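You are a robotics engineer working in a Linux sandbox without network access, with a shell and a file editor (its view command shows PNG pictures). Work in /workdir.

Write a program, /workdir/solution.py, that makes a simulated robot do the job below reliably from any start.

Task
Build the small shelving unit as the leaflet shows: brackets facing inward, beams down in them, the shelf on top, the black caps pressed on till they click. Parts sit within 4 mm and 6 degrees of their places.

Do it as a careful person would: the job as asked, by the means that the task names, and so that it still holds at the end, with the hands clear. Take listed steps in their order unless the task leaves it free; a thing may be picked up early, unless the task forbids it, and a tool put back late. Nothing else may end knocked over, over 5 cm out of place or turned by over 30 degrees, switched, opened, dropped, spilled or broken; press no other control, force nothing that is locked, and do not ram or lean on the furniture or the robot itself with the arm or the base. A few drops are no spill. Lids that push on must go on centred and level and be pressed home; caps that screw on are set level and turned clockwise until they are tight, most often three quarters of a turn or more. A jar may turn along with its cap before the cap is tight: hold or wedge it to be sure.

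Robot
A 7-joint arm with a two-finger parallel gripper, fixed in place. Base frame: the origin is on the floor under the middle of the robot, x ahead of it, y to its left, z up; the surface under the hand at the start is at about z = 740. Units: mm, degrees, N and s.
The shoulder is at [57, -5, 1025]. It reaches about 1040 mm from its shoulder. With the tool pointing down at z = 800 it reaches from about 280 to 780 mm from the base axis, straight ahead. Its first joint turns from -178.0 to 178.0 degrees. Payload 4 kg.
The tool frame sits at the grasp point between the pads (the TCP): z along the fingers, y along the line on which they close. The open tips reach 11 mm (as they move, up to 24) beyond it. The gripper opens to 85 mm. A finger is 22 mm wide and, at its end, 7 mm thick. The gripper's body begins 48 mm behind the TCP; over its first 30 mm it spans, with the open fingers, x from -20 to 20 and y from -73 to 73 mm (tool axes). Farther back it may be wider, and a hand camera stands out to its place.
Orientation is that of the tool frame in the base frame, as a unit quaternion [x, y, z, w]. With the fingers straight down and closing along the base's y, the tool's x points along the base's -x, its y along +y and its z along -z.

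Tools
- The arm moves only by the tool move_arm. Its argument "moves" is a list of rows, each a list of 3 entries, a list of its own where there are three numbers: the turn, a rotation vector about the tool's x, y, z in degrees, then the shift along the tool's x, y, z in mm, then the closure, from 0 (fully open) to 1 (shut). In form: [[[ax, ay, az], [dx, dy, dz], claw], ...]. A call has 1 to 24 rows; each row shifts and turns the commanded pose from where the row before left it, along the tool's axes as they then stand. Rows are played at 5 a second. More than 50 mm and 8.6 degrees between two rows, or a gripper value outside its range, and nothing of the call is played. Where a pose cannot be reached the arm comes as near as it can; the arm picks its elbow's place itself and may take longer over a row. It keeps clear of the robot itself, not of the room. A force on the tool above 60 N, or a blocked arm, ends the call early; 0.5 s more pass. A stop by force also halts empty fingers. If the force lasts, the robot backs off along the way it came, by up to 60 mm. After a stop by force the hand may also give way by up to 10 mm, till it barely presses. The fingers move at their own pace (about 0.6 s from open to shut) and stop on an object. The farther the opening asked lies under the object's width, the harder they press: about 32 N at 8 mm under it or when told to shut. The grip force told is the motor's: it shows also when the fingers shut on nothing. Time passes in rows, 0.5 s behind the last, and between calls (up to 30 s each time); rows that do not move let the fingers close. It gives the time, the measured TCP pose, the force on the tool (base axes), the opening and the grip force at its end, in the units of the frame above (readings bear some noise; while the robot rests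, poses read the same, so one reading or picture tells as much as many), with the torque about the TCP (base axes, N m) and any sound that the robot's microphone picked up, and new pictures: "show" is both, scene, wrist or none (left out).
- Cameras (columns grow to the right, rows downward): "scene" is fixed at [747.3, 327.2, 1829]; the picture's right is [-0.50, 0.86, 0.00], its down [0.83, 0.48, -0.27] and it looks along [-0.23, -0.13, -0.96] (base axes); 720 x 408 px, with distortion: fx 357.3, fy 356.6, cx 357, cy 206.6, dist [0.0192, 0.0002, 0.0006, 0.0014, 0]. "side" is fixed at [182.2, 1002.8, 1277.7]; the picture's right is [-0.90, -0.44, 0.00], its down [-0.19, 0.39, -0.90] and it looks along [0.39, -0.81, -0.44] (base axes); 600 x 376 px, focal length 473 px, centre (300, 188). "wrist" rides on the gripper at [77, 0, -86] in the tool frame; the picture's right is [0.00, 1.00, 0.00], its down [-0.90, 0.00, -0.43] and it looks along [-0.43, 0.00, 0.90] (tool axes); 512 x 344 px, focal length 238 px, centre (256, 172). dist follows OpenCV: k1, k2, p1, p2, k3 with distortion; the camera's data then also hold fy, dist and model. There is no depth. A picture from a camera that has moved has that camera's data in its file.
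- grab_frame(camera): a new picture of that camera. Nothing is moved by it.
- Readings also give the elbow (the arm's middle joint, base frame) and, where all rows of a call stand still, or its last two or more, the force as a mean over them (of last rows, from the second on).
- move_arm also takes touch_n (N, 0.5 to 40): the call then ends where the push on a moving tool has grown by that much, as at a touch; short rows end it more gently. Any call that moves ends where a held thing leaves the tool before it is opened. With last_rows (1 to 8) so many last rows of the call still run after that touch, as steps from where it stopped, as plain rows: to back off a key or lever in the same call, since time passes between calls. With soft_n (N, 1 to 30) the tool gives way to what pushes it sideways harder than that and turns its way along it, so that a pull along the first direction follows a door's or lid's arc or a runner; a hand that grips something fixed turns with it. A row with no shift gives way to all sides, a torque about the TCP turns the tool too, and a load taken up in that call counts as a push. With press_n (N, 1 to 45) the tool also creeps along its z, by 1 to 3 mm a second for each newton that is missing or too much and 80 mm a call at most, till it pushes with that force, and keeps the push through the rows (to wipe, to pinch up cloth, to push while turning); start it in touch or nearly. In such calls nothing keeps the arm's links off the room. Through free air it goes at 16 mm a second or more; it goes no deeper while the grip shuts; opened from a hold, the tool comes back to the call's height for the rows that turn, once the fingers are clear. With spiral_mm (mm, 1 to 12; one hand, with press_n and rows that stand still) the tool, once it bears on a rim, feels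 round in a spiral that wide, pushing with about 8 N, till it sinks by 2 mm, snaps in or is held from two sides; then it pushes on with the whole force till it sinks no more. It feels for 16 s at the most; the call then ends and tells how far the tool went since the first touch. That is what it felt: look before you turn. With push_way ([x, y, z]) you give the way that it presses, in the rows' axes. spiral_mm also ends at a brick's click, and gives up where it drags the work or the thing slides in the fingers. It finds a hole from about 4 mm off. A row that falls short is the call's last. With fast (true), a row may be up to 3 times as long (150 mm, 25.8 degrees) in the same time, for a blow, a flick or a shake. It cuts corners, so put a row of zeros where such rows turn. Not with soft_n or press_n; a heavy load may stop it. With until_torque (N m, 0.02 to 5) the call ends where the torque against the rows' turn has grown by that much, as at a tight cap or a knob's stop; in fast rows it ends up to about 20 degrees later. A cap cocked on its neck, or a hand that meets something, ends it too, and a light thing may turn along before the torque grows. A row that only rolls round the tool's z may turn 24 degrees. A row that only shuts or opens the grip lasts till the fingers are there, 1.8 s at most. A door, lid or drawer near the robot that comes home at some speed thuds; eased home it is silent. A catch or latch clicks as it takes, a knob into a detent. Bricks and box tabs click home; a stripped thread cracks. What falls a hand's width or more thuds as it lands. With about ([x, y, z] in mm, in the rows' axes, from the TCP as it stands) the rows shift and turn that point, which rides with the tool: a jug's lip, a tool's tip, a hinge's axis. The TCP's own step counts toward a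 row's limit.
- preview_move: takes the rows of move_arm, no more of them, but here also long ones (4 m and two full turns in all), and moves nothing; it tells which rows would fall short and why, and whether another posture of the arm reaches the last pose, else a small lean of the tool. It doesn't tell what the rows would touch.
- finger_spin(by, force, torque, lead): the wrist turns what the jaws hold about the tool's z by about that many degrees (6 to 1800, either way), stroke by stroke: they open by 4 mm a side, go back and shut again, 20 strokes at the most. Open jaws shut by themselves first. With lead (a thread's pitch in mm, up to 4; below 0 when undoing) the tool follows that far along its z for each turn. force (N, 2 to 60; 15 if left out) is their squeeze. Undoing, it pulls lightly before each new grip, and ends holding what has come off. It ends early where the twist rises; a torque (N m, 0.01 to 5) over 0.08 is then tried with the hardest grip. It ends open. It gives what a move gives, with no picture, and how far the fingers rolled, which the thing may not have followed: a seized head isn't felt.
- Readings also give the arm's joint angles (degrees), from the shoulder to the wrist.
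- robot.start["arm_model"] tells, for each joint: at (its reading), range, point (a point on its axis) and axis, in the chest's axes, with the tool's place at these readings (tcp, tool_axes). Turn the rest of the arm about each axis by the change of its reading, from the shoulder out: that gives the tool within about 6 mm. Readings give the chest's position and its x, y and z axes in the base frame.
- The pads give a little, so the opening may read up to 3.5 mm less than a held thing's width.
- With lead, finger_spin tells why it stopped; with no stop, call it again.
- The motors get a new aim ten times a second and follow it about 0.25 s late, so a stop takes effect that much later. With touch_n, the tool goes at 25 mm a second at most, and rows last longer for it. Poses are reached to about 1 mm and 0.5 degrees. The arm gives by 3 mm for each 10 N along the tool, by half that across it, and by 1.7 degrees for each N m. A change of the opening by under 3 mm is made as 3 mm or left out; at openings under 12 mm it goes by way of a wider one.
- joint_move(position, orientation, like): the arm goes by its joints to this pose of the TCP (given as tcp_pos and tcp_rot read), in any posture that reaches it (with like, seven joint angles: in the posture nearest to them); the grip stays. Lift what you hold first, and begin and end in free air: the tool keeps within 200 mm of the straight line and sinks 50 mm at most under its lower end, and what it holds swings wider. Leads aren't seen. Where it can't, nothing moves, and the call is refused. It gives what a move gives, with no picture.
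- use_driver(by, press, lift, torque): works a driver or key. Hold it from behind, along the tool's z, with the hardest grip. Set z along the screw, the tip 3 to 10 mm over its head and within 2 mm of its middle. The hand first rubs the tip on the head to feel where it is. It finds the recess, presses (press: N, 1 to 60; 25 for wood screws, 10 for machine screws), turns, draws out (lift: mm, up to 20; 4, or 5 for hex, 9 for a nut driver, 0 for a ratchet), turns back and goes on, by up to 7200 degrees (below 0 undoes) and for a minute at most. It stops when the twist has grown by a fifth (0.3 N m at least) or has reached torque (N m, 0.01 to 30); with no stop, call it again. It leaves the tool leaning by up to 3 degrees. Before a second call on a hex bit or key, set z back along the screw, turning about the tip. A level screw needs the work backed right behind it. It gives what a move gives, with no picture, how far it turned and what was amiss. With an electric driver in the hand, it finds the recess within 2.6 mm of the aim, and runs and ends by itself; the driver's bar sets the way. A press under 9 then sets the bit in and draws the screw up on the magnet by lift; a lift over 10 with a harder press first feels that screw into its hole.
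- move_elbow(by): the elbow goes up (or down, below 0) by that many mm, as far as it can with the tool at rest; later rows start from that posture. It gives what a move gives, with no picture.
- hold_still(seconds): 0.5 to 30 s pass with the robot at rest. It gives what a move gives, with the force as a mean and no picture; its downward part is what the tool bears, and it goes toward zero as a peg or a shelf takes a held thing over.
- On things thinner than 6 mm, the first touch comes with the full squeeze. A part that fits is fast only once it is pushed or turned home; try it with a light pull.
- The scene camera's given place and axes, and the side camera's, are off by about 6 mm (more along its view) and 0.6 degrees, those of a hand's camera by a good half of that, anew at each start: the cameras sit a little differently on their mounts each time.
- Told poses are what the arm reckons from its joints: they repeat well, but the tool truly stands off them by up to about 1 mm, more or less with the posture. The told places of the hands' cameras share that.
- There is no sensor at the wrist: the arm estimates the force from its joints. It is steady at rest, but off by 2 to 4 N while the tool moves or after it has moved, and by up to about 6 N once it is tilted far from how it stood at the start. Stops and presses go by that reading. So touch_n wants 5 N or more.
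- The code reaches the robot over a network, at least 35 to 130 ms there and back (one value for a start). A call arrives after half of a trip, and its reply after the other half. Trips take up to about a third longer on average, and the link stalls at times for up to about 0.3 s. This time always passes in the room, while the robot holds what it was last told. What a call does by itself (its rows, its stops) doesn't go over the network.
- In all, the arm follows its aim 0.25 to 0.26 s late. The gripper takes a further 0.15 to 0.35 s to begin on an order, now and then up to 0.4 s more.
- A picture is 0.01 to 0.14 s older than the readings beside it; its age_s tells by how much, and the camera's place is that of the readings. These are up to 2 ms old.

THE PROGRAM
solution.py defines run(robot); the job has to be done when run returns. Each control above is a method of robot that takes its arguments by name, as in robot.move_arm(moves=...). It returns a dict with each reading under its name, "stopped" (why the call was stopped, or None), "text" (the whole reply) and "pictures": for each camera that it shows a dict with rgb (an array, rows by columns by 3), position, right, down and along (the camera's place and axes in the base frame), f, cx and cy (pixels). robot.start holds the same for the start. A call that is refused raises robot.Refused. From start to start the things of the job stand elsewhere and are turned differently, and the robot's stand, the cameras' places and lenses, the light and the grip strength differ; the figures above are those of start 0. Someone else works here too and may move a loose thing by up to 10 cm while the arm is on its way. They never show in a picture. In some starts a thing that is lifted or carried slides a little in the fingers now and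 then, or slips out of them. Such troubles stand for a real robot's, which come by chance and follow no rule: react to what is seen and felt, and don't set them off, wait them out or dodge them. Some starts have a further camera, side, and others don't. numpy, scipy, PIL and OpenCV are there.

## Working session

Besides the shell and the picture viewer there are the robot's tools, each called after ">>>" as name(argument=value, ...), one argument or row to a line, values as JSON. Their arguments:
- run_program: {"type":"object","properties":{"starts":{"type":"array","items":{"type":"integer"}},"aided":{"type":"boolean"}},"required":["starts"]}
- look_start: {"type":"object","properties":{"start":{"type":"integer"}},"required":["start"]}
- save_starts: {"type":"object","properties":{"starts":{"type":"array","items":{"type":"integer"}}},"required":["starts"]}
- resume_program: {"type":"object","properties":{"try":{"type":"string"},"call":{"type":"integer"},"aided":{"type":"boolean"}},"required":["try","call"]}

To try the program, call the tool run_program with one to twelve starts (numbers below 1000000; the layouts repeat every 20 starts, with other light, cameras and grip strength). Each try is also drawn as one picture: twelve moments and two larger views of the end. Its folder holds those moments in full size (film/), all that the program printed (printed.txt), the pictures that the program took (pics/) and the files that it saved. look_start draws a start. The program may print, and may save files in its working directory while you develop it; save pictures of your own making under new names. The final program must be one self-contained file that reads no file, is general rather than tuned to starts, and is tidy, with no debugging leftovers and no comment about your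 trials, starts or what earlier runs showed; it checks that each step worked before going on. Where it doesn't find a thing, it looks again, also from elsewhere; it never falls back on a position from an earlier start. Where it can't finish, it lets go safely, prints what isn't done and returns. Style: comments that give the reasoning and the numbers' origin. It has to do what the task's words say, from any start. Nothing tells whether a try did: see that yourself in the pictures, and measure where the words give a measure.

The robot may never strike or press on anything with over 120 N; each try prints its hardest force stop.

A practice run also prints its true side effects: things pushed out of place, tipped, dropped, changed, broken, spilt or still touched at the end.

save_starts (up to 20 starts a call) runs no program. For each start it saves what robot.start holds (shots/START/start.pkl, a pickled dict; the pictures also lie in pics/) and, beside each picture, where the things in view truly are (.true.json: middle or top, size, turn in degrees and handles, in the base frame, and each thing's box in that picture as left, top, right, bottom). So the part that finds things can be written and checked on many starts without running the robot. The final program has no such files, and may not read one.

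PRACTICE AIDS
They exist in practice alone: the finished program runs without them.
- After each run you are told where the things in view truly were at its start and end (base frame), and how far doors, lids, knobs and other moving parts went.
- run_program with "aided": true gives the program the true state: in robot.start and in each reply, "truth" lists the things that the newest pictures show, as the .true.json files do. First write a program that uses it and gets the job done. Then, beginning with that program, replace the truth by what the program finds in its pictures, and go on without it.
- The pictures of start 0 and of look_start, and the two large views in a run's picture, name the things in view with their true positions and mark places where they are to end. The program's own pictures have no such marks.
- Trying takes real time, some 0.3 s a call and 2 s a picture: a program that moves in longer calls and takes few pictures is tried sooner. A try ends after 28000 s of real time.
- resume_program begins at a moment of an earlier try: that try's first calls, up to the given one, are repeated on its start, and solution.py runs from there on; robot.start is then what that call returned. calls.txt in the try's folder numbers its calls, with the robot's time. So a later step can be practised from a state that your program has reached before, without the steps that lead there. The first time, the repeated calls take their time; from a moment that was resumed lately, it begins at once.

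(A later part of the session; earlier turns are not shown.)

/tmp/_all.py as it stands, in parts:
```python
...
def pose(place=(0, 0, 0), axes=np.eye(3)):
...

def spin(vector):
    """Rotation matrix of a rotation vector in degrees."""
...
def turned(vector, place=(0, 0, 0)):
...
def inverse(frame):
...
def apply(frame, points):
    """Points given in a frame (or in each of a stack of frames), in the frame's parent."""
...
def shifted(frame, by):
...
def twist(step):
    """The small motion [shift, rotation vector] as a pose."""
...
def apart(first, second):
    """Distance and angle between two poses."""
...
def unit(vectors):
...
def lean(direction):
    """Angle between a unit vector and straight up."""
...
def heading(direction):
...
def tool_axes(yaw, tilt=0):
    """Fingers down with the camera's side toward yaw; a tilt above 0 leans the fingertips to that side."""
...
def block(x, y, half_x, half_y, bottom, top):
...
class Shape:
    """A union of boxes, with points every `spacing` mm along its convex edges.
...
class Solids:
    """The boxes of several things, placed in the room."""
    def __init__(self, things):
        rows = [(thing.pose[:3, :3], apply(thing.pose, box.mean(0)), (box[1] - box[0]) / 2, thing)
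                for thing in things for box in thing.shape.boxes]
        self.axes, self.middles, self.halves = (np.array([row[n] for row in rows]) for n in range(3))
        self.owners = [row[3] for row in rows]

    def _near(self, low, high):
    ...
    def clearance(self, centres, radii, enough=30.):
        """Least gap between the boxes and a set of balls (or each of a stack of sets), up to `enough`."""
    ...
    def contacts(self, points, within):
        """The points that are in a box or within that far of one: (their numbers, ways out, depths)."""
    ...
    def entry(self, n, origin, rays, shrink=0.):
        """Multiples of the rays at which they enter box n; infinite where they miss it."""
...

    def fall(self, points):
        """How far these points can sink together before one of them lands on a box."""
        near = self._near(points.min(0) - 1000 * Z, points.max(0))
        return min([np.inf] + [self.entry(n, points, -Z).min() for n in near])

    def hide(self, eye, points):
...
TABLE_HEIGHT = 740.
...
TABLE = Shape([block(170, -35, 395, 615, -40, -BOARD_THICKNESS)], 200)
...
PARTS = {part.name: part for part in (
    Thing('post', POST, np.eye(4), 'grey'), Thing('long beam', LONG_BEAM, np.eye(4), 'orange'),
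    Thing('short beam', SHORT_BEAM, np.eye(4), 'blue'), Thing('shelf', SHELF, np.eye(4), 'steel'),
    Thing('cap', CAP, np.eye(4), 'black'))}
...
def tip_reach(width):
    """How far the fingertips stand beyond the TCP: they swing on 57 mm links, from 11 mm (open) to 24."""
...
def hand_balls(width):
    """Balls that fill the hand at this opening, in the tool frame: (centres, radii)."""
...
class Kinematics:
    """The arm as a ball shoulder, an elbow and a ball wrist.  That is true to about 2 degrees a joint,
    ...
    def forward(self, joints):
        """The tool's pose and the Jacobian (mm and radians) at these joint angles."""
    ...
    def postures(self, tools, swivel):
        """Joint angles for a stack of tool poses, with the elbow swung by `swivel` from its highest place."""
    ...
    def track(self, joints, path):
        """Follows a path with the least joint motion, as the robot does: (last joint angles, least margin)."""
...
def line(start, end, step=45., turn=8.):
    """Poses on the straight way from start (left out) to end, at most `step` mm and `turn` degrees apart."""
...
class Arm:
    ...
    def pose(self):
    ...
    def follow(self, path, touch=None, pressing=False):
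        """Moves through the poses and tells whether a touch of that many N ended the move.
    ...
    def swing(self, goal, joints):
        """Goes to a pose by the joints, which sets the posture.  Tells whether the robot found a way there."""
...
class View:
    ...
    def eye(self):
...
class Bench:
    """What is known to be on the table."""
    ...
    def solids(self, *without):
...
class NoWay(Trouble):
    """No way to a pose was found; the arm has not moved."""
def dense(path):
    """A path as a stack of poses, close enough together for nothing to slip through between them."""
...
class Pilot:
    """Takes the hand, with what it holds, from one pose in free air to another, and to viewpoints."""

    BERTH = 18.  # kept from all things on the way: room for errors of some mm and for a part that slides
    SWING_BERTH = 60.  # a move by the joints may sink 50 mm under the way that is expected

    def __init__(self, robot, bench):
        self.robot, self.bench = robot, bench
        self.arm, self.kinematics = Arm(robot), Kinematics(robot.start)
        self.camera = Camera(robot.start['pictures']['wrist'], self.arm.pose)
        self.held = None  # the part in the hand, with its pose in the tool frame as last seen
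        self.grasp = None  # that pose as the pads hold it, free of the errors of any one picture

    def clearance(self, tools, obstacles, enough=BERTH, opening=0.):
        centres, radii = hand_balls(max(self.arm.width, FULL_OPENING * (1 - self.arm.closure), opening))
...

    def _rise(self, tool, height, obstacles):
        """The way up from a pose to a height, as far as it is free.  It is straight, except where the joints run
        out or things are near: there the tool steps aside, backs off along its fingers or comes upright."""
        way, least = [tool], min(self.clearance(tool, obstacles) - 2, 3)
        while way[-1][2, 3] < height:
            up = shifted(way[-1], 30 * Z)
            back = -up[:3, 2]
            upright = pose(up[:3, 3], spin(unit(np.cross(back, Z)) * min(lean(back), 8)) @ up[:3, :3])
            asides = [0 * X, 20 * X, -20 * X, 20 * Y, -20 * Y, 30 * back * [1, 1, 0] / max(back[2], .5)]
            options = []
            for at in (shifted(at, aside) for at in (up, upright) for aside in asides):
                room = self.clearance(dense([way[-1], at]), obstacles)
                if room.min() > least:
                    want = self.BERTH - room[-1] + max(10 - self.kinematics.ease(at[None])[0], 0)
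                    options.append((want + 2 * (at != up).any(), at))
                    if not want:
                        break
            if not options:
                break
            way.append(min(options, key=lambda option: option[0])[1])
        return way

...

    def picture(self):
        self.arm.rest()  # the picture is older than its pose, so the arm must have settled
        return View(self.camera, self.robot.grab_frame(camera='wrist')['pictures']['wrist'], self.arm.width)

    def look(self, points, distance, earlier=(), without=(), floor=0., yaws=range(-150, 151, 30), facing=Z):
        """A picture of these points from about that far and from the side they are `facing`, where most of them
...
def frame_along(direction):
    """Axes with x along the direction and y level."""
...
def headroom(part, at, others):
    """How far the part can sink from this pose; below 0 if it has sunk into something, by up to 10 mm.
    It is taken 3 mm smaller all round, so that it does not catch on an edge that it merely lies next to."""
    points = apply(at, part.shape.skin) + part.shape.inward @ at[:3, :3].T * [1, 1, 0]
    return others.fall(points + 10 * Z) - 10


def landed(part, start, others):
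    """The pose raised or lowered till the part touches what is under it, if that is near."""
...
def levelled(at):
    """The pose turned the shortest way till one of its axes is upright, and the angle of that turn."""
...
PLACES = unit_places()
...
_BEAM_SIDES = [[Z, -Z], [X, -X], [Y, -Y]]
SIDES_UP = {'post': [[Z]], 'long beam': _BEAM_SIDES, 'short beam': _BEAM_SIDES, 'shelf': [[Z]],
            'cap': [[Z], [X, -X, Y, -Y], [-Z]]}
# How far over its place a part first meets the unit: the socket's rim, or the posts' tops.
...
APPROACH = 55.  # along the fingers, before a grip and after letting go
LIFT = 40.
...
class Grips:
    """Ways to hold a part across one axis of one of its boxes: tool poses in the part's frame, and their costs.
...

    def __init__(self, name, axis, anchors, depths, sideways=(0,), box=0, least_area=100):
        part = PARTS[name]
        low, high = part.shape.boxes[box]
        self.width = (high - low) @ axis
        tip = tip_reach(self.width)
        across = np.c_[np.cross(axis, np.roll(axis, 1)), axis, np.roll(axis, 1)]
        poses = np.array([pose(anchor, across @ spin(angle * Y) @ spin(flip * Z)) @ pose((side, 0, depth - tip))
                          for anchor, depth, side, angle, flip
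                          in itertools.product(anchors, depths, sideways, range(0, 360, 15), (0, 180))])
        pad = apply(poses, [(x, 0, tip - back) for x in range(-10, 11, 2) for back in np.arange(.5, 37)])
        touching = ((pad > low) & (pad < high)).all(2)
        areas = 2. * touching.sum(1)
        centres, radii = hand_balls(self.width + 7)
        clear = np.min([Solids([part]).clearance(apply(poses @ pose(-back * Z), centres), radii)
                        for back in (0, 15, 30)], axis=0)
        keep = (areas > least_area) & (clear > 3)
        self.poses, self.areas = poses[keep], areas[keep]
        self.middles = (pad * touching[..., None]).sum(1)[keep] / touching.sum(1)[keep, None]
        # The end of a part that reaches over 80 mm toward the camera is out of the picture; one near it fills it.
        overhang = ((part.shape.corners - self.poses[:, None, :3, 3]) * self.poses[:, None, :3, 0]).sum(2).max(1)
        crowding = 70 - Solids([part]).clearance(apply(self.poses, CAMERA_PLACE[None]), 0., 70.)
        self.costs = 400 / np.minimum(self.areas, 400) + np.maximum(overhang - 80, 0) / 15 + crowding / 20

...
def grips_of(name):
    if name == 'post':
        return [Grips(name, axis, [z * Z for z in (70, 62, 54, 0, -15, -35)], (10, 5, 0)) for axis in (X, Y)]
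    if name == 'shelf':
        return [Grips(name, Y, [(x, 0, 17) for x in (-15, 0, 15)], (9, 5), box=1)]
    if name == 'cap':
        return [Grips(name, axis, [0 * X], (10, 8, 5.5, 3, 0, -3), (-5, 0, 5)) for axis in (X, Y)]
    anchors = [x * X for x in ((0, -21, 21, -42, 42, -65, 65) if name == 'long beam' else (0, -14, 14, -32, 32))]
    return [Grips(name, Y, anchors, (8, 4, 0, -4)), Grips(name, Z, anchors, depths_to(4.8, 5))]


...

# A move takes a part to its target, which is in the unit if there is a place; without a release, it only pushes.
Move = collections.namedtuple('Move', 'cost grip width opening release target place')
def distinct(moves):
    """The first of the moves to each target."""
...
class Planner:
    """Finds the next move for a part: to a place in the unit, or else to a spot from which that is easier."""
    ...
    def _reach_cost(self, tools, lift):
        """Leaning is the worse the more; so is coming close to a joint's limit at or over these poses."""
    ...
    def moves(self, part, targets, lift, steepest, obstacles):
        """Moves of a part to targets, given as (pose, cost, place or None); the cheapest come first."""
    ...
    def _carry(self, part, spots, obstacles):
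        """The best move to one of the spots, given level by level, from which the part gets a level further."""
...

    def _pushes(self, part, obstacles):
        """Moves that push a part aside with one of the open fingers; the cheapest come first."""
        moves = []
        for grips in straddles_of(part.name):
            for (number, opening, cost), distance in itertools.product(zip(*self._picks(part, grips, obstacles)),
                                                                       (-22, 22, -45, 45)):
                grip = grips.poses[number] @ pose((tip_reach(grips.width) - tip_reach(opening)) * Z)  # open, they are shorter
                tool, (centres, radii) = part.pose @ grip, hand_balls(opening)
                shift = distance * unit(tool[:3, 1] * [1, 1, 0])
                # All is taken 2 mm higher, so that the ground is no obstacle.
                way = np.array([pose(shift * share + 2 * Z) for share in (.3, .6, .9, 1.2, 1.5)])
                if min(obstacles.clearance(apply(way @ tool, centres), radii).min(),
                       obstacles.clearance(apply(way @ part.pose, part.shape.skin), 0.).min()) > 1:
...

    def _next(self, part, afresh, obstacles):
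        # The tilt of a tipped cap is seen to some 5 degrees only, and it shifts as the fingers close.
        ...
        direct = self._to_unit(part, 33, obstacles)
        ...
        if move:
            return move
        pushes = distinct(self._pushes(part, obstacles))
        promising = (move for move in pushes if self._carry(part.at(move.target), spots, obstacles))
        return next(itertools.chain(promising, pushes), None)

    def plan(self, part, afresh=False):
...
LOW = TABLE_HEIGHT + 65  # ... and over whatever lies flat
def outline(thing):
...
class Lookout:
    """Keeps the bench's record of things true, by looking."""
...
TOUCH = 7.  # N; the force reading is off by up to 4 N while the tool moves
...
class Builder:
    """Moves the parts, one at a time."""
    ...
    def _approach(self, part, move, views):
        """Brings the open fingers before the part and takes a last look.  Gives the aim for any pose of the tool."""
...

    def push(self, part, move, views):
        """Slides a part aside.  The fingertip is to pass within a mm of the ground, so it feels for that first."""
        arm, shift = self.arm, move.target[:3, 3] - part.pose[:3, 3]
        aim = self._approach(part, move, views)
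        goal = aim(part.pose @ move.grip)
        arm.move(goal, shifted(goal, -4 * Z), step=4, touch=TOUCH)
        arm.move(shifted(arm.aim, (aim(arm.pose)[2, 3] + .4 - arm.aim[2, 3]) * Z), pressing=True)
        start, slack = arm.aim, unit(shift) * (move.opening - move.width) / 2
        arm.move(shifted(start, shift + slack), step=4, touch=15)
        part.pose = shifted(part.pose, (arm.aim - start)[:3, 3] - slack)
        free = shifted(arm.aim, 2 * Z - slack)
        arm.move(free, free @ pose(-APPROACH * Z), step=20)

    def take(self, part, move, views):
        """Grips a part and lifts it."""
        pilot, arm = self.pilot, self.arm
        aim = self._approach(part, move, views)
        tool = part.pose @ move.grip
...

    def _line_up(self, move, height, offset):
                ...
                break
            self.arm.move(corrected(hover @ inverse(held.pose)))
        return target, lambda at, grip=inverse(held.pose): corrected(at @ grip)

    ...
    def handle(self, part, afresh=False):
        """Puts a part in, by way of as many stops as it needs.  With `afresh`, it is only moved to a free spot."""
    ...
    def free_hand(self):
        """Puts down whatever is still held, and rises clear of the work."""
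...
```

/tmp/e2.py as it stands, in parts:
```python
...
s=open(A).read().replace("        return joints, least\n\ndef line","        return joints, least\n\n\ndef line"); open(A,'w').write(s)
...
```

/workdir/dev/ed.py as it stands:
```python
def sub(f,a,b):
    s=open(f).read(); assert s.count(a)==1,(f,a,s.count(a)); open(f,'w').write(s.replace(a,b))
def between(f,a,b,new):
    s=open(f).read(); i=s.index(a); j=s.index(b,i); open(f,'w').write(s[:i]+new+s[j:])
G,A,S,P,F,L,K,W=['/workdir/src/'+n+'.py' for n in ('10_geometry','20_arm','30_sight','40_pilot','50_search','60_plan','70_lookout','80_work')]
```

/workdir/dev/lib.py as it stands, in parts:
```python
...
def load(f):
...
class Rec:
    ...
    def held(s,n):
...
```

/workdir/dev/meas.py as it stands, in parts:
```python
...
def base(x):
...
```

```bash
cd /workdir; cp -r src src_bak19; cat > dev/e6.py <<'EOF'
from ed import *
between(P,'    BERTH = 18.','    def __init__(self, robot, bench):','''    BERTH = 18.  # kept from all things on the way: room for errors of some mm and for a part that slides
    SWING_BERTH = 30.  # in a move by the joints; that may also sink 50 mm under the way that is expected

''')
between(P,'    def _rise(self, tool, height','    def picture(self):','''    def _rise(self, tool, joints, obstacles):
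        """Yields the steps of a way up, as (pose, joint angles), for as long as it is free.  It is straight, except
        where the joints run out or things are near: there the tool steps aside, backs off, comes upright or rolls."""
        kinematics, least = self.kinematics, -np.inf
        for _ in range(24):
            back, spare = -tool[:3, 2], min(kinematics.margin(joints) - .3, 2)
            least = max(least, min(self.clearance(tool, obstacles) - 2, 3))
            upright = spin(unit(np.cross(back, Z)) * min(lean(back), 8))
            turns = [np.eye(3), upright, spin(8 * back) @ upright, spin(-8 * back) @ upright]
            shifts = [30 * Z + 20 * aside for aside in (0 * X, X, -X, Y, -Y)] + [30 * back, 3 * Z]
            options = []
            for shift, turn in itertools.product(shifts, turns):
                at = pose(tool[:3, 3] + shift, turn @ tool[:3, :3])
                after, margin = kinematics.track(joints, [at])
                room = self.clearance(dense([tool, at]), obstacles, self.SWING_BERTH + 5)
                if margin > spare and room.min() > least:
                    want = (self.SWING_BERTH + 5 - room[-1]) / 2 + max(12 - margin, 0) + (30 - shift[2]) / 4
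                    options.append((want + bool(options), at, after))  # the first one is the plainest
                    if not want:
                        break
            if not options:
                return
            _, tool, joints = min(options, key=lambda option: option[0])
            yield tool, joints

    def rise(self, height):
        way = []
        for tool, _ in self._rise(self.arm.aim, self.arm.joints, self.bench.obstacles()):
            if tool[2, 3] > height + 30:
                break
            way.append(tool)
        self.arm.follow(way)

    def _postures(self, path):
        """(Least joint margin along a path, joint angles at its start) for some places of the elbow, best first."""
        options = []
        for swivel in (0, -20, 20, -40, 40):
            joints = self.kinematics.postures(path[0][None], swivel)[0]
            options.append((min(self.kinematics.track(joints, path)[1], 20) - abs(swivel) / 12, joints))
        return sorted(options, key=lambda option: -option[0])

    def _crossings(self, goal, joints, obstacles):
        """Yields the ways up from where the hand is and from the goal, from low to high."""
        ways = [(self.arm.aim, self.arm.joints)], [(goal, joints)]
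        rises = [self._rise(*way[0], obstacles) for way in ways]
        yield ways
        for height in np.arange(max(self.arm.aim[2, 3], goal[2, 3]) - 15, TABLE_HEIGHT + 480, 30):
            for way, rise in zip(ways, rises):
                while way[-1][0][2, 3] < height and (step := next(rise, None)):
                    way.append(step)
            yield ways

    def _swing_over(self, up, down, first, last, obstacles):
        """Rises, crosses by the joints and comes down, if there is a free way for that.  Tells whether there was."""
        stops = np.linspace(first, last, 31)
        swept = np.array([self.kinematics.forward(joints)[0] for joints in stops[:-1]] + down[:1])
        if self.clearance(np.r_[swept, shifted(swept, -30 * Z)], obstacles, self.SWING_BERTH).min() < self.SWING_BERTH:
            return False
        self.arm.follow(up[1:])
        # The robot may refuse a long swing, so that is split; a leg that it still refuses is played as rows.
        leg = 30 // (1 + int(abs(last - first).max() / 125))
        for end in range(leg, 31, leg):
            if not self.arm.swing(swept[end], stops[end]):
                self.arm.follow(list(swept[end - leg + 1:end + 1]))
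        self.arm.follow(down[1:])
        return True

    def go(self, goal, then=()):
        """Goes to the goal by the lowest free way, arriving in a posture that allows the poses that follow."""
        arm, kinematics, obstacles = self.arm, self.kinematics, self.bench.obstacles()
        onward = [goal] + [step for first, second in zip([goal, *then], then) for step in line(first, second)]
        spare = min(kinematics.margin(arm.joints) - 1, 4)
        for best, joints in self._postures(onward)[:3]:
            for ups, downs in self._crossings(goal, joints, obstacles) if best > -2 else ():
                up, down = [tool for tool, _ in ups], [tool for tool, _ in downs[::-1]]
                if self.clearance(dense([up[-1], down[0]]), obstacles).min() >= self.BERTH:
                    path = up[1:] + line(up[-1], down[0]) + down[1:]
                    arrival, margin = kinematics.track(arm.joints, path)
                    # The present posture is kept if it is nearly as good as the best, and its elbow stays up.
                    if margin > spare and kinematics.track(arrival, onward)[1] > np.clip(best - 3, 0, 10) \\
                            and abs(arrival[2]) < 50:
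                        arm.follow(path)
                        return
                if self._swing_over(up, down, ups[-1][1], downs[-1][1], obstacles):
                    return
        raise NoWay('no free way')

''')

# ---- general pushes
sub(G,'''    def fall(self, points):
        """How far these points can sink together before one of them lands on a box."""
        near = self._near(points.min(0) - 1000 * Z, points.max(0))
        return min([np.inf] + [self.entry(n, points, -Z).min() for n in near])
''','''    def travel(self, points, way):
        """How far a set of points (or each of a stack of sets) can go that way before one of them meets a box."""
        ends = points.reshape(-1, 3) + np.array([0 * way, 1000 * way])[:, None]
        near = self._near(ends.min((0, 1)), ends.max((0, 1)))
        return np.min([np.full(points.shape[:-1], np.inf)] + [self.entry(n, points, way) for n in near], 0).min(-1)
''')
sub(F,'return others.fall(points + 10 * Z) - 10','return others.travel(points + 10 * Z, -Z) - 10')
sub(L,"SIDES_UP = {'post': [[Z]], 'long beam': _BEAM_SIDES, 'short beam': _BEAM_SIDES, 'shelf': [[Z]],\n            'cap':","SIDES_UP = {'post': [[Z], [X, -X, Y, -Y]], 'long beam': _BEAM_SIDES, 'short beam': _BEAM_SIDES, 'shelf': [[Z]],\n            'cap':")
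sub(L,"def __init__(self, name, axis, anchors, depths, sideways=(0,), box=0, least_area=100):","def __init__(self, name, axis, anchors, depths, sideways=(0,), box=0):")
sub(L,"""        keep = (areas > least_area) & (clear > 3)
        self.poses, self.areas = poses[keep], areas[keep]
""","""        keep = (areas > 100) & (clear > 3)
        self.poses = poses[keep]
""")
sub(L,"np.minimum(self.areas, 400)","np.minimum(areas[keep], 400)")
between(L,"    return [Grips(name, Y, anchors, (8, 4, 0, -4)), Grips(name, Z, anchors, depths_to","# A move takes a part","""    # On a flat beam the fingertips' lower corner comes to 4.8 mm under its middle, at each of the first few leans.
    depths = [(4.8 - 11 * math.sin(angle)) / math.cos(angle) for angle in np.radians(range(0, 61, 15))]
    return [Grips(name, Y, anchors, (8, 4, 0, -4)), Grips(name, Z, anchors, depths)]


# The ends of the shut fingers, and their attitudes for a push along x: upright, or leaning to any side.
FINGERTIPS = Shape([block(0, 0, 11, 7, tip_reach(0) - 36, tip_reach(0))], 4)
PUSH_AXES = np.array([spin(side * Z) @ spin(tilt * Y) @ tool_axes(roll - side) for tilt in (0, 20, 40, 60, 72)
                      for side in range(0, 360 if tilt else 1, 45) for roll in range(0, 360, 90)])
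RUN_UP = 7.  # the fingers come down that far behind a part that they are to push

""")
between(L,"    def _pushes(self, part, obstacles):","    def _next(self","""    def _strokes(self, part, way, obstacles):
        \"\"\"The poses in which the shut fingers can meet a part to push it that way, and their costs.\"\"\"
        body, solid = apply(part.pose, part.shape.corners), Solids([part])
        axes = spin(heading(way) * Z) @ PUSH_AXES
        tips = FINGERTIPS.points @ np.swapaxes(axes, 1, 2)
        lowest = np.array([tip[tip[:, 2] < tip[:, 2].min() + 1].mean(0) for tip in tips])
        lowest[:, 2] = tips[..., 2].min(1)
        behind = np.r_[part.pose[:2, 3], body[:, 2].min()] - 200 * way
        side = np.cross(Z, way) * np.ptp(body @ np.cross(Z, way))
        # A low push at the middle moves a part best.  9.5 mm just clears the board, for a part that lies beside it.
        options = list(itertools.product((0, -.3, .3), (3, 9.5, 17)))
        places = np.array([behind + lane * side + level * Z - lowest for lane, level in options]).reshape(-1, 3)
        costs = np.repeat([5 * abs(lane) + level / 12 for lane, level in options], len(axes))
        tools = np.array([pose(place, turn) for place, turn in zip(places, itertools.cycle(axes))])
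        runs = solid.travel(apply(tools, FINGERTIPS.points), way)
        tools[:, :3, 3] += np.minimum(runs, 400)[:, None] * way
        bites = solid.travel(apply(shifted(tools, 2 * Z - 6 * way), FINGERTIPS.points), way) < 14
        centres, radii = hand_balls(0)
        ways_in = shifted(tools, -RUN_UP * way) @ np.array([[pose(-back * Z)] for back in np.linspace(0, APPROACH, 4)])
        free = Solids(obstacles.things + [part]).clearance(apply(shifted(ways_in, 2 * Z), centres), radii, 5.).min(0) > 2
        costs += self._reach_cost(tools, LIFT) / 2
        usable = bites & free & np.isfinite(costs)
        return tools[usable], costs[usable]

    def _pushes(self, part, obstacles):
        \"\"\"Moves that push a part along or across itself, one for each target; the cheapest come first.\"\"\"
        sizes = np.diff(part.shape.boxes[0], axis=0)[0]
        along = heading(part.pose[:3, np.argmax(sizes * np.linalg.norm(part.pose[:2, :3], axis=0))])
        core = apply(part.pose, part.shape.skin + part.shape.inward)  # a mere graze only turns the part aside
        moves, (centres, radii) = [], hand_balls(0)
        for way in (spin((along + turn) * Z)[:, 0] for turn in range(0, 360, 90)):
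            tools, costs = self._strokes(part, way, obstacles)
            for distance in range(10, 111, 10) if len(tools) else ():
                # All is taken 2 mm higher, so that the ground is no obstacle.
                ends = shifted(tools, distance * way + 2 * Z)
                costs = np.where(obstacles.clearance(apply(ends, centres), radii, 5.) > 2, costs, np.inf)
                totals = costs + self._reach_cost(ends, LIFT) / 2 + distance / 50 \\
                    + 4 * (obstacles.travel(core, way) < distance)
                target, best = shifted(part.pose, distance * way), np.argmin(totals)
                on_table = abs(apply(inverse(self.bench.table.pose), target[:3, 3]) - TABLE.boxes[0].mean(0))[:2] \\
                    < np.diff(TABLE.boxes[0], axis=0)[0, :2] / 2 - 40
                if distance % 30 == 20 and np.isfinite(totals[best]) and on_table.all():
                    moves.append(Move(totals[best], inverse(part.pose) @ tools[best], 0, 0, None,
                                      landed(part, target, obstacles), None))
        return sorted(moves, key=lambda move: move.cost)

""")
sub(L,"""        pushes = distinct(self._pushes(part, obstacles))
        promising = (move for move in pushes if self._carry(part.at(move.target), spots, obstacles))
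        return next(itertools.chain(promising, pushes), None)
""","""        pushes = self._pushes(part, obstacles)
        for move in pushes:
            if self._carry(part.at(move.target), spots, obstacles):
                return move
        # Where no one push will do, the part is at least brought more into the open.
        column = np.outer((20, 70, 120), Z)
        return min(pushes, default=None,
                   key=lambda move: move.cost - obstacles.clearance(move.target[:3, 3] + column, 0., 100.) / 8)
""")
sub(G,"""        self.owners = [row[3] for row in rows]
""","""        self.things, self.owners = things, [row[3] for row in rows]
""")
between(W,"    def push(self, part, move, views):","    def take(self",'''    def push(self, part, move, views):
        """Slides a part aside.  The fingertips may have to pass within a mm of the ground, so they feel for it first."""
        arm, shift = self.arm, (move.target - part.pose)[:3, 3] * [1, 1, 0]
        run_up = RUN_UP * unit(shift)
        grip = inverse(part.pose) @ shifted(part.pose @ move.grip, -run_up)
        aim = self._approach(part, move._replace(grip=grip), views)
        start = aim(part.pose @ grip)
        if arm.move(start, shifted(start, -4.5 * Z), step=4, touch=TOUCH):
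            start = shifted(arm.aim, (aim(arm.pose)[2, 3] + .4 - arm.aim[2, 3]) * Z)
        arm.move(start, pressing=True)
        arm.move(shifted(start, run_up + shift), step=4, touch=12)
        gone = np.clip(np.linalg.norm((arm.aim - start)[:3, 3]) - RUN_UP, 0, None)
        part.pose = shifted(part.pose, gone * unit(shift))
        arm.move(shifted(arm.aim, 2 * Z - run_up), step=5)
        self.pilot.rise(arm.aim[2, 3] + LIFT)

''')
sub(W,"self.arm.move(corrected(hover @ inverse(held.pose)))","self.arm.move(corrected(hover @ inverse(held.pose)), touch=15)")
EOF
cd dev && python3 e6.py && cd .. && cat > dev/mc.py <<'EOF'
# planning-level Monte Carlo: fake robot, perfect sight
from lib import *
import lib, types, traceback
class Refused(Exception): pass
class Fake:
    Refused=Refused
    def __init__(s,start):
        s.start=dict(start); s.K=Kinematics(start); s.lim=np.array(start['arm_model']['range'],float)
        s.q=np.array(start['joint angles'],float); s.aim=s.K.forward(s.q)[0]; s.w=85.; s.b=None; s.t=0; s.log=[]; s.grip=0; s.worst=99
        s.start.update(s.read())
    def read(s,stop=None,heard=None):
        T=s.K.forward(s.q)[0]
        return {'tcp_pos':T[:3,3].tolist(),'tcp_rot':Rotation.from_matrix(T[:3,:3]).as_quat().tolist(),'joint angles':s.q.tolist(),'gripper_width':s.w,'wrist_force':[0,0,0],'stopped':stop,'heard':heard,'t':s.t}
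    def watch(s,T):
        if s.b:
            c,r=hand_balls(s.w); g=s.b.bench.obstacles(s.b.part).clearance(apply(T,c),r,5.)
            who=[f.name for f in traceback.extract_stack()]
            if g<-1.5 and not {'fit_in','_lower','push','_let_go'}&set(who[-7:]): s.log.append('HIT %.0f %s'%(g,who[-7:-2]))
    def move_arm(s,moves,touch_n=None):
        for turn,shift,cl in moves:
            s.aim=s.aim@twist(np.r_[shift,turn]); s.t+=.2
            s.w=max(85*(1-cl),s.grip if cl==1 else 0)
            q=s.K.track(s.q,[s.aim,s.aim])[0]; s.q=np.clip(q,s.lim[:,0]+2.5,s.lim[:,1]-2.5)
            T=s.K.forward(s.q)[0]; s.watch(T)
            if apart(T,s.aim)[0]>6 or apart(T,s.aim)[1]>3: s.aim=T; s.log.append('short %s'%s.q.round()); break
        return s.read(heard='snap' if any(f.name=='_press_home' for f in traceback.extract_stack()) else None)
    def joint_move(s,position,like,orientation):
        s.aim=pose(position,Rotation.from_quat(orientation).as_matrix()); s.q=s.K.track(like,[s.aim]*2)[0]; s.t+=3
        return s.read()
def settle(part,T,S):
    """crude frictionless drop"""
    T=shifted(T,-(S.travel(apply(T,part.shape.skin),-Z)-.01)*Z); sk=part.shape.skin
    from scipy.optimize import linprog
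    for it in range(60):
        pts=apply(T,sk); n,w,d=S.contacts(pts,4.)
        if not len(n): T=shifted(T,-2*Z); continue
        A=np.c_[w,np.radians(np.cross(pts[n]-T[:3,3],w))]
        m=1.5 if it<45 else .4; rot=m*57/np.linalg.norm(sk,axis=1).max()
        r=linprog(np.r_[[.25,.25,1,.02,.02,.1],[.25,.25,-1,.02,.02,.1]]*np.r_[[1,1,1,.2,.2,.2]*2],A_ub=np.c_[-A,A],b_ub=-d,bounds=[(0,m),(0,m),(0,m),(0,rot*2),(0,rot),(0,rot)]*2)
        if not r.success: return None
        x=r.x[:6]-r.x[6:]
        if abs(x).max()<1e-3: break
        T=pose(T[:3,3]+x[:3],spin(x[3:])@T[:3,:3])
    return T
STARTS=[pickle.load(open(f'/workdir/shots/{n}/start.pkl','rb')) for n in range(20)]
def centre(n):
    tr=json.load(open(f'/workdir/shots/{n}/pics/000_scene.true.json'))['things']
    c=[x for x in tr if x['name']=='shelving post'][0]['centre']
    return np.array([413+50*round((c[0]-101-413)/50),10+50*round((c[1]+195-10)/50),749.])
HOME={'long beam':[(25,-275),(-21.6,-275)],'short beam':[(-68,-275),(-114.4,-275)]}
def case(seed):
    rng=np.random.default_rng(seed); n=seed%20; B=pose(centre(n)); bench=Bench(B); posts=bench.loose; bench.loose=[]
    places=list(PLACES); k=rng.integers(len(places)); name=places[k][0]
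    for pl in places[:k]: bench.built[pl]=PARTS[pl[0]].at(B@PLACES[pl])
    for pl in places[k:]:
        if pl[0]=='post': t=posts[pl[1]]
        elif pl[0] in HOME: t=PARTS[pl[0]].at(B@turned(90*Z,(*HOME[pl[0]][pl[1]],11)))
        elif pl[0]=='shelf': t=PARTS['shelf'].at(B@turned(0*Z,(50,270,14)))
        else: t=PARTS['cap'].at(B@pose(([-60,-110,-70,-115][pl[1]],[190,250,310,370][pl[1]],8)))
        if pl==places[k]: home=t.pose[:3,3]
        else: bench.loose.append(t)
    goal=(B@PLACES[places[k]])[:3,3]
    for _ in range(30):
        c=home+(goal-home)*rng.random()+rng.normal(size=3)*{'post':60,'cap':70}.get(name,30); c[2]=1000
        up=Z if name=='shelf' else [X,-X,Y,-Y,Z,-Z][rng.integers(4) if name=='post' else rng.integers(6) if name=='cap' else 2+rng.integers(4)]
        yaw=rng.random()*360 if name in('post','cap') else heading((B@PLACES[places[k]])[:3,0])+rng.normal()*35
        T=pose(c,spin(yaw*Z)@frame_along(up)[:,[1,2,0]].T); 
        if 'beam' in name and abs(T[2,0])<.1: T=pose(c,spin((yaw-heading(T[:3,0]))*Z)@T[:3,:3])
        S=bench.solids()
        if not np.isfinite(S.travel(apply(T,PARTS[name].shape.skin),-Z)): continue
        T=settle(PARTS[name],T,S)
        if T is not None and T[2,3]>740 and (T[2,3]<800 or levelled(T)[1]<1 ): break
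    part=PARTS[name].at(T); bench.loose.append(part)
    return n,bench,part
def play(n,bench,part,verbose=False):
    r=Fake(STARTS[n]); b=Builder.__new__(Builder); b.bench=bench; b.pilot=Pilot(r,bench); b.arm=b.pilot.arm; b.lookout=lk=Lookout(r,b.pilot)
    b.planner=Planner(bench,b.pilot.kinematics); b.origin=None; b.setbacks=collections.Counter(); r.b=b; b.part=part
    b.pilot.picture=lambda: types.SimpleNamespace(tool=b.arm.pose,eye=b.arm.pose@b.pilot.camera.mount)
    def inspect(p):
        v=[]
        for _ in range(2): v.append(b.pilot.look(outline(p),{'cap':150,'short beam':170}.get(p.name,200),v,[p],LOW))
        T=settle(p,shifted(p.pose,6*Z),bench.solids(p)) if r.log else p.pose
        if T is not None: p.pose=T
        return v
    lk.inspect=inspect; lk.confirm=lk.check=lambda *a:None; lk.see_held=lambda *a,**k:None; lk.seat=lambda pl,v: bench.base.pose@PLACES[pl]
    pl=b.planner.plan
    def plan(p,*a):
        m=pl(p,*a); r.grip=m.width; r.log.append(('push%d'%apart(p.pose,m.target)[0] if not m.release else 'in' if m.place else 'move')+'/%d>%d'%(lean(-(p.pose@m.grip)[:3,2]),lean(-(m.target@m.grip)[:3,2])))
        if verbose: print(r.log[-1],'c%.1f'%m.cost,m.grip[:3,3],apply(inverse(bench.base.pose),p.pose[:3,3]),'>',apply(inverse(bench.base.pose),m.target[:3,3]),m.target[2,:3])
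        return m
    b.planner.plan=plan
    for k in range(4):
        try:
            if k: b.free_hand()
            b.handle(part); b.free_hand(); return True,r.log,b
        except Trouble as e:
            r.log.append('!'+str(e)[:22])
            if 'no grip' in str(e): break
    return False,r.log,b
def desc(bench,part):
    T=inverse(bench.base.pose)@part.pose; ax=2 if part.name=='post' else 0
    return '%s built%d x%d %s yaw%d up%s'%(part.name,len(bench.built),bench.base.pose[0,3],T[:3,3].round().astype(int),heading(T[:3,ax]),T[2,:3].round(1))
if __name__=='__main__':
    seeds=eval(sys.argv[1]); bad=0
    for seed in seeds:
        n,bench,part=case(seed); d=desc(bench,part); t=time.time(); ok,log,b=play(n,bench,part,len(seeds)==1); bad+=not ok
        print('ok ' if ok else 'BAD',seed,d,'|',' '.join(dict.fromkeys(log)),'%.0fs'%(time.time()-t),flush=True)
    print('bad',bad,'of',len(seeds))
EOF
cd dev; export OMP_NUM_THREADS=1 OPENBLAS_NUM_THREADS=1; (timeout 280 python3 mc.py 'range(0,30)' > /tmp/mc0.txt 2>&1 & timeout 280 python3 mc.py 'range(30,60)' > /tmp/mc1.txt 2>&1; wait); cat /tmp/mc0.txt /tmp/mc1.txt | cut -c1-200
```

```text
ok  0 cap built11 x513 [ 10 204  27] yaw-31 up[-0.1 -1.   0.1] | move/22>59 in/0>0 4s
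ok  1 short beam built6 x413 [ 7 52 50] yaw13 up[0.6 0.1 0.8] | in/8>30 1s
ok  2 cap built10 x413 [-125   37   12] yaw0 up[-1.  0.  0.] | push50/40>40 move/15>14 move/29>60 in/0>0 26s
ok  3 cap built10 x513 [-69 177  12] yaw0 up[1. 0. 0.] | move/14>14 move/30>59 in/0>0 7s
ok  4 cap built9 x563 [119 195   8] yaw-134 up[ 0.  0. -1.] | move/60>29 move/30>59 in/0>0 10s
ok  5 shelf built8 x563 [ 10 255  16] yaw-150 up[-0. -0.  1.] | in/2>0 1s
ok  6 long beam built5 x413 [-112 -185   21] yaw138 up[-0.2  0.1  1. ] | in/7>15 2s
ok  7 cap built12 x563 [ -90 -123   15] yaw-57 up[ 0.  -0.9  0.5] | move/29>0 move/29>59 in/0>0 7s
ok  8 cap built9 x613 [-35  86 150] yaw0 up[-1.  0.  0.] | push19/0>0 move/11>0 move/30>60 in/0>0 17s
ok  9 long beam built5 x463 [-49 -50  19] yaw139 up[0. 0. 1.] | in/0>0 1s
ok  10 cap built10 x563 [-156  240    4] yaw137 up[-0.2  0.2 -1. ] | move/35>45 move/29>59 in/0>0 7s
ok  11 post built1 x613 [ 90 -99  29] yaw83 up[ 0.7 -0.7 -0.2] | move/57>59 move/38>44 in/0>0 5s
ok  12 short beam built7 x613 [ -77 -168   11] yaw17 up[ 0.  0. -1.] | in/14>14 1s
ok  13 cap built11 x513 [110 -44   8] yaw70 up[ 0.  0. -1.] | move/14>14 move/29>60 move/30>60 in/0>0 10s
ok  14 post built1 x613 [ -56 -293   31] yaw-72 up[ 0. -1.  0.] | move/45>44 in/0>0 2s
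ok  15 cap built12 x563 [-172  -87   -1] yaw-37 up[0. 0. 1.] | in/0>0 1s
ok  16 short beam built7 x563 [ -34 -173   11] yaw-13 up[0. 0. 1.] | in/14>14 1s
ok  17 cap built9 x563 [-65  88 145] yaw179 up[-0. -0. -1.] | move/60>29 move/29>59 in/0>0 7s
ok  18 cap built11 x613 [ 55 152   8] yaw175 up[0. 0. 1.] | in/14>14 1s
ok  19 short beam built7 x513 [   4 -141   12] yaw-50 up[-0.1 -1.   0.1] | move/35>60 move/30>59 in/0>0 4s
ok  20 cap built11 x513 [ 89 139  12] yaw0 up[-1.  0.  0.] | move/60>29 in/0>0 3s
ok  21 post built3 x413 [-107 -107   18] yaw83 up[ 0.  -1.   0.1] | move/38>44 in/0>0 2s
ok  22 cap built10 x413 [-192  179    4] yaw175 up[0. 1. 0.] | move/59>30 in/0>0 3s
ok  23 post built0 x513 [  70 -139   29] yaw33 up[ 0.9  0.4 -0. ] | move/37>59 in/0>0 3s
ok  24 long beam built4 x563 [   5 -169   20] yaw83 up[-0.  -0.8  0.6] | in/56>29 !no free way in/59>29 15s
ok  25 short beam built6 x563 [ -84 -343    6] yaw32 up[ 0.  1. -0.] | move/44>44 move/29>59 in/0>0 5s
ok  26 cap built11 x413 [ 42 311   8] yaw0 up[ 0. -0. -1.] | move/30>60 move/29>59 in/0>0 12s
ok  27 post built0 x563 [ 143 -161   14] yaw11 up[-0.4  0.9 -0.1] | !the arm fell short move/22>0 move/44>45 in/0>0 4s
ok  28 shelf built8 x613 [ 30  14 139] yaw-118 up[0. 0. 1.] | in/0>0 1s
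ok  29 cap built12 x463 [-100  115   12] yaw0 up[1. 0. 0.] | push20/40>40 move/59>30 in/0>0 11s
bad 0 of 30
ok  30 post built1 x563 [ -30 -106   37] yaw45 up[ 1.  -0.2 -0.2] | move/30>75 in/0>0 3s
ok  31 short beam built7 x613 [ -88 -293   15] yaw9 up[-0.1  0.2 -1. ] | in/9>0 1s
ok  32 cap built11 x613 [  4 115 146] yaw0 up[1. 0. 0.] | move/14>75 in/0>0 4s
ok  33 cap built11 x513 [ 46  74 150] yaw-50 up[0. 1. 0.] | move/44>45 in/0>0 4s
BAD 34 post built0 x613 [221 101   0] yaw13 up[1. 0. 0.] | !no grip on the post ca 6s
ok  35 post built1 x563 [ 92 -39  18] yaw90 up[-1.   0.   0.1] | move/23>60 in/0>0 2s
ok  36 long beam built4 x563 [  32 -173   11] yaw94 up[0.1 1.  0. ] | move/48>45 in/60>29 4s
ok  37 post built2 x563 [  -6 -135   26] yaw-107 up[0.  1.  0.1] | in/53>30 1s
ok  38 post built3 x613 [ 101 -290   28] yaw107 up[-1.   0.1  0.2] | move/32>45 in/0>0 3s
ok  39 cap built12 x513 [ 26 255  12] yaw57 up[0. 1. 0.] | move/30>59 in/0>0 3s
ok  40 short beam built7 x513 [ -58 -138    6] yaw-1 up[-0.  1.  0.] | push50/40>40 move/0>0 move/45>44 move/29>59 in/0>0 16s
ok  41 shelf built8 x413 [-20  15 139] yaw-84 up[0. 0. 1.] | in/0>0 1s
ok  42 post built1 x413 [ 71 -33  33] yaw81 up[-0.2 -1.  -0.2] | move/41>59 in/0>0 3s
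ok  43 short beam built6 x513 [ -83 -285   25] yaw39 up[-0.3  0.2  1. ] | in/17>0 1s
ok  44 shelf built8 x563 [ 47 234  15] yaw-69 up[-0.  0.  1.] | in/2>0 1s
ok  45 cap built12 x563 [-78 175  12] yaw-79 up[ 0. -1.  0.] | move/30>59 in/0>0 3s
ok  46 short beam built6 x413 [ -68 -223   13] yaw-50 up[ 0.   0.4 -0.9] | in/25>0 1s
BAD 47 post built1 x563 [-137  -94    9] yaw-153 up[ 0.   1.  -0.1] | move/21>75 short [  7.  22.   0. 138. -78.   5. -83.] !the arm fell short short [ 157.  -11.  149.  128.    8.   25. -168.] 3s
ok  48 post built1 x613 [-36 -11  26] yaw120 up[-0.  -1.   0.1] | in/53>30 1s
ok  49 post built0 x463 [  90 -103   21] yaw89 up[-1. -0. -0.] | move/31>60 in/0>0 2s
ok  50 cap built10 x563 [-23  36 145] yaw142 up[0. 0. 1.] | in/0>0 1s
ok  51 long beam built4 x613 [108 -64   6] yaw100 up[0. 1. 0.] | move/30>59 short [ 15.  69.   8.   4.   7. 114. -88.] !the arm fell short move/59>30 in/60>30 7s
ok  52 cap built12 x613 [-92  88  16] yaw-10 up[ 0.4 -0.9 -0. ] | push49/40>40 push19/59>59 move/60>59 move/30>59 in/0>0 36s
BAD 53 cap built9 x513 [91 67 16] yaw63 up[0.9 0.4 0. ] | push21/59>59 !no grip on the cap can 12s
ok  54 long beam built4 x613 [ 82 -80  13] yaw136 up[ 0.1  1.  -0.1] | move/25>59 move/30>59 in/0>0 7s
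ok  55 cap built12 x563 [-91  54  12] yaw-176 up[-0.3  0.   0.9] | move/19>0 in/0>0 2s
ok  56 long beam built4 x563 [  79 -244   24] yaw139 up[-0.1 -0.1  1. ] | in/9>0 1s
ok  57 post built0 x563 [173  31   6] yaw146 up[0.  1.  0.1] | in/55>30 1s
ok  58 short beam built6 x613 [ -44 -170   11] yaw-10 up[0. 0. 1.] | in/14>14 1s
ok  59 cap built10 x513 [-186  401    4] yaw-105 up[ 0. -1.  0.] | move/0>0 move/30>59 in/0>0 7s
bad 3 of 30
```

```bash
cd /workdir/dev; export OMP_NUM_THREADS=1; sed -i "s|r.log.append('!'+str(e)\[:22\])|r.log.append('!'+str(e)[:22])\n            if verbose: print(e,[f.name+':%d'%f.lineno for f in traceback.extract_tb(e.__traceback__)][1:],r.q.round(),b.arm.pose[:3,3])|" mc.py; for s in 47 51 27 24 53; do python3 mc.py "[$s]"; done
```

```text
move/21>75 c11.6 [  0.    18.23 -30.12] [-137.37  -94.1     9.35] > [-115. -450.   71.] [0. 0. 1.]
the arm fell short ['handle:1874', 'take:1744', '_approach:1718', 'go:929', '_swing_over:910', 'follow:452'] [  7.  22.   0. 138. -78.   5. -83.] [425.29  70.92 832.31]
the arm fell short ['free_hand:1893', 'rise:877', 'follow:452'] [ 157.  -11.  149.  128.    8.   25. -168.] [433.3   38.64 909.97]
move/21>75 c13.0 [  0.    18.23 -30.12] [-137.37  -94.1     9.35] > [ -46. -480.   71.] [0. 0. 1.]
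the arm fell short ['handle:1874', 'take:1744', '_approach:1718', 'go:929', '_swing_over:910', 'follow:452'] [  7.  22.   0. 138. -78.   5. -83.] [425.29  70.92 832.31]
the arm fell short ['free_hand:1893', 'rise:877', 'follow:452'] [ 157.  -11.  149.  128.    8.   25. -168.] [433.3   38.64 909.97]
BAD 47 post built1 x563 [-137  -94    9] yaw-153 up[ 0.   1.  -0.1] | move/21>75 short [  7.  22.   0. 138. -78.   5. -83.] !the arm fell short short [ 157.  -11.  149.  128.    8.   25. -168.] 3s
bad 1 of 1
move/30>59 c9.0 [-8.74 21.23  0.  ] [108.14 -63.94   6.  ] > [-115.  -450.    91.5] [1. 0. 0.]
the arm fell short ['handle:1877', 'set_down:1802', '_hover:1789', 'go:929', '_swing_over:904', 'follow:452'] [ 15.  69.   8.   4.   7. 114. -88.] [705.08  93.04 962.31]
move/59>30 c6.6 [ 7.72 16.58  0.  ] [-115. -450.   -3.] > [-115.  -450.    91.5] [1. 0. 0.]
in/60>30 c4.8 [-13.     0.    13.85] [-115.  -450.    91.5] > [ 62.   0. 123.] [0. 0. 1.]
ok  51 long beam built4 x613 [108 -64   6] yaw100 up[0. 1. 0.] | move/30>59 short [ 15.  69.   8.   4.   7. 114. -88.] !the arm fell short move/59>30 in/60>30 7s
bad 0 of 1
the arm fell short ['handle:1869', 'inspect:81', 'look:964', 'go:929', '_swing_over:908', 'swing:469'] [   0.   74.   -0.  -24.    0.  130. -150.] [ 705.06    4.58 1033.48]
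move/22>0 c2.3 [ 0.   18.87 -0.  ] [ 142.54 -160.79   13.73] > [-115. -450.    0.] [0. 1. 0.]
move/44>45 c5.5 [ 0.   16.88  1.88] [-115. -450.    0.] > [-115. -450.   71.] [0. 0. 1.]
in/0>0 c1.0 [ 0.    0.   67.87] [-115. -450.   71.] > [ 62. 110.  88.] [0. 0. 1.]
ok  27 post built0 x563 [ 143 -161   14] yaw11 up[-0.4  0.9 -0.1] | !the arm fell short move/22>0 move/44>45 in/0>0 4s
bad 0 of 1
in/56>29 c5.9 [ 7.    0.   24.24] [   5.1  -169.19   20.09] > [ 62.   0. 123.] [0. 0. 1.]
no free way ['handle:1876', 'fit_in:1812', '_hover:1789', 'go:931'] [ -38.   48.   -5.  130. -115.   53. -112.] [550.18 -50.06 824.33]
in/59>29 c3.9 [13.    0.   13.85] [-115.  -450.    91.5] > [ 62.   0. 123.] [0. 0. 1.]
ok  24 long beam built4 x563 [   5 -169   20] yaw83 up[-0.  -0.8  0.6] | in/56>29 !no free way in/59>29 16s
bad 0 of 1
push21/59>59 c7.6 [ 3.98 14.4  31.99] [90.77 67.49 16.11] > [72.8  76.28 24.11] [0.94 0.35 0.  ]
no grip on the cap can be reached ['handle:1870', 'plan:88', 'plan:1415'] [ -3.  41. -38.  68.  24.  78.  11.] [596.9  148.52 968.51]
BAD 53 cap built9 x513 [91 67 16] yaw63 up[0.9 0.4 0. ] | push21/59>59 !no grip on the cap can 15s
bad 1 of 1
```

```bash
cd /workdir/dev; python3 - <<'EOF'
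from mc import *
for n in range(20):
    tr=json.load(open(f'/workdir/shots/{n}/pics/000_scene.true.json'))['things']; c=centre(n)
    print(n,c[:2],[(t['name'][:9],(np.array(t['centre'])-c).round().tolist(),t['size'],t['yaw'],t.get('tilt')) for t in tr if t['name'] not in SH and t['name']!='shelving base'])
EOF
```

```text
0 [513. 110.] [('shelving ', [0.0, 0.0, 2.0], [800.0, 280.0, 23.0], -90.0, 0)]
1 [413.  10.] [('shelving ', [0.0, 0.0, 2.0], [800.0, 280.0, 23.0], -90.0, 0)]
2 [413.  60.] [('shelving ', [0.0, 0.0, 2.0], [800.0, 280.0, 23.0], -90.0, 0), ('shelving ', [295.0, 255.0, 124.0], [420.0, 193.0, 265.0], -98.0, 0)]
3 [513.  60.] [('shelving ', [0.0, 0.0, 2.0], [800.0, 280.0, 23.0], -90.0, 0)]
4 [563. 110.] [('shelving ', [0.0, 0.0, 2.0], [800.0, 280.0, 23.0], -90.0, 0)]
5 [563.  10.] [('shelving ', [0.0, 0.0, 2.0], [800.0, 280.0, 23.0], -90.0, 0)]
6 [413. -40.] [('shelving ', [0.0, 0.0, 2.0], [800.0, 280.0, 23.0], -90.0, 0), ('shelving ', [337.0, 326.0, 124.0], [420.0, 193.0, 265.0], -76.0, 0)]
7 [563. 160.] [('shelving ', [0.0, 0.0, 2.0], [800.0, 280.0, 23.0], -90.0, 0)]
8 [613.  60.] [('shelving ', [0.0, 0.0, 2.0], [800.0, 280.0, 23.0], -90.0, 0)]
9 [463. 110.] [('shelving ', [0.0, 0.0, 2.0], [800.0, 280.0, 23.0], -90.0, 0)]
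10 [563.  60.] [('shelving ', [0.0, 0.0, 2.0], [800.0, 280.0, 23.0], -90.0, 0)]
11 [613. 160.] []
12 [613.  60.] [('shelving ', [0.0, 0.0, 2.0], [800.0, 280.0, 23.0], -90.0, 0)]
13 [513.  60.] [('shelving ', [0.0, 0.0, 2.0], [800.0, 280.0, 23.0], -90.0, 0)]
14 [613. 160.] [('shelving ', [0.0, 0.0, 2.0], [800.0, 280.0, 23.0], -90.0, 0)]
15 [563.  10.] []
16 [563.  10.] []
17 [563.  60.] [('shelving ', [0.0, 0.0, 2.0], [800.0, 280.0, 23.0], -90.0, 0)]
18 [613. 110.] []
19 [513. -40.] [('shelving ', [0.0, 0.0, 2.0], [800.0, 280.0, 23.0], -90.0, 0), ('shelving ', [344.0, 321.0, 124.0], [420.0, 193.0, 265.0], -75.0, 0)]
```

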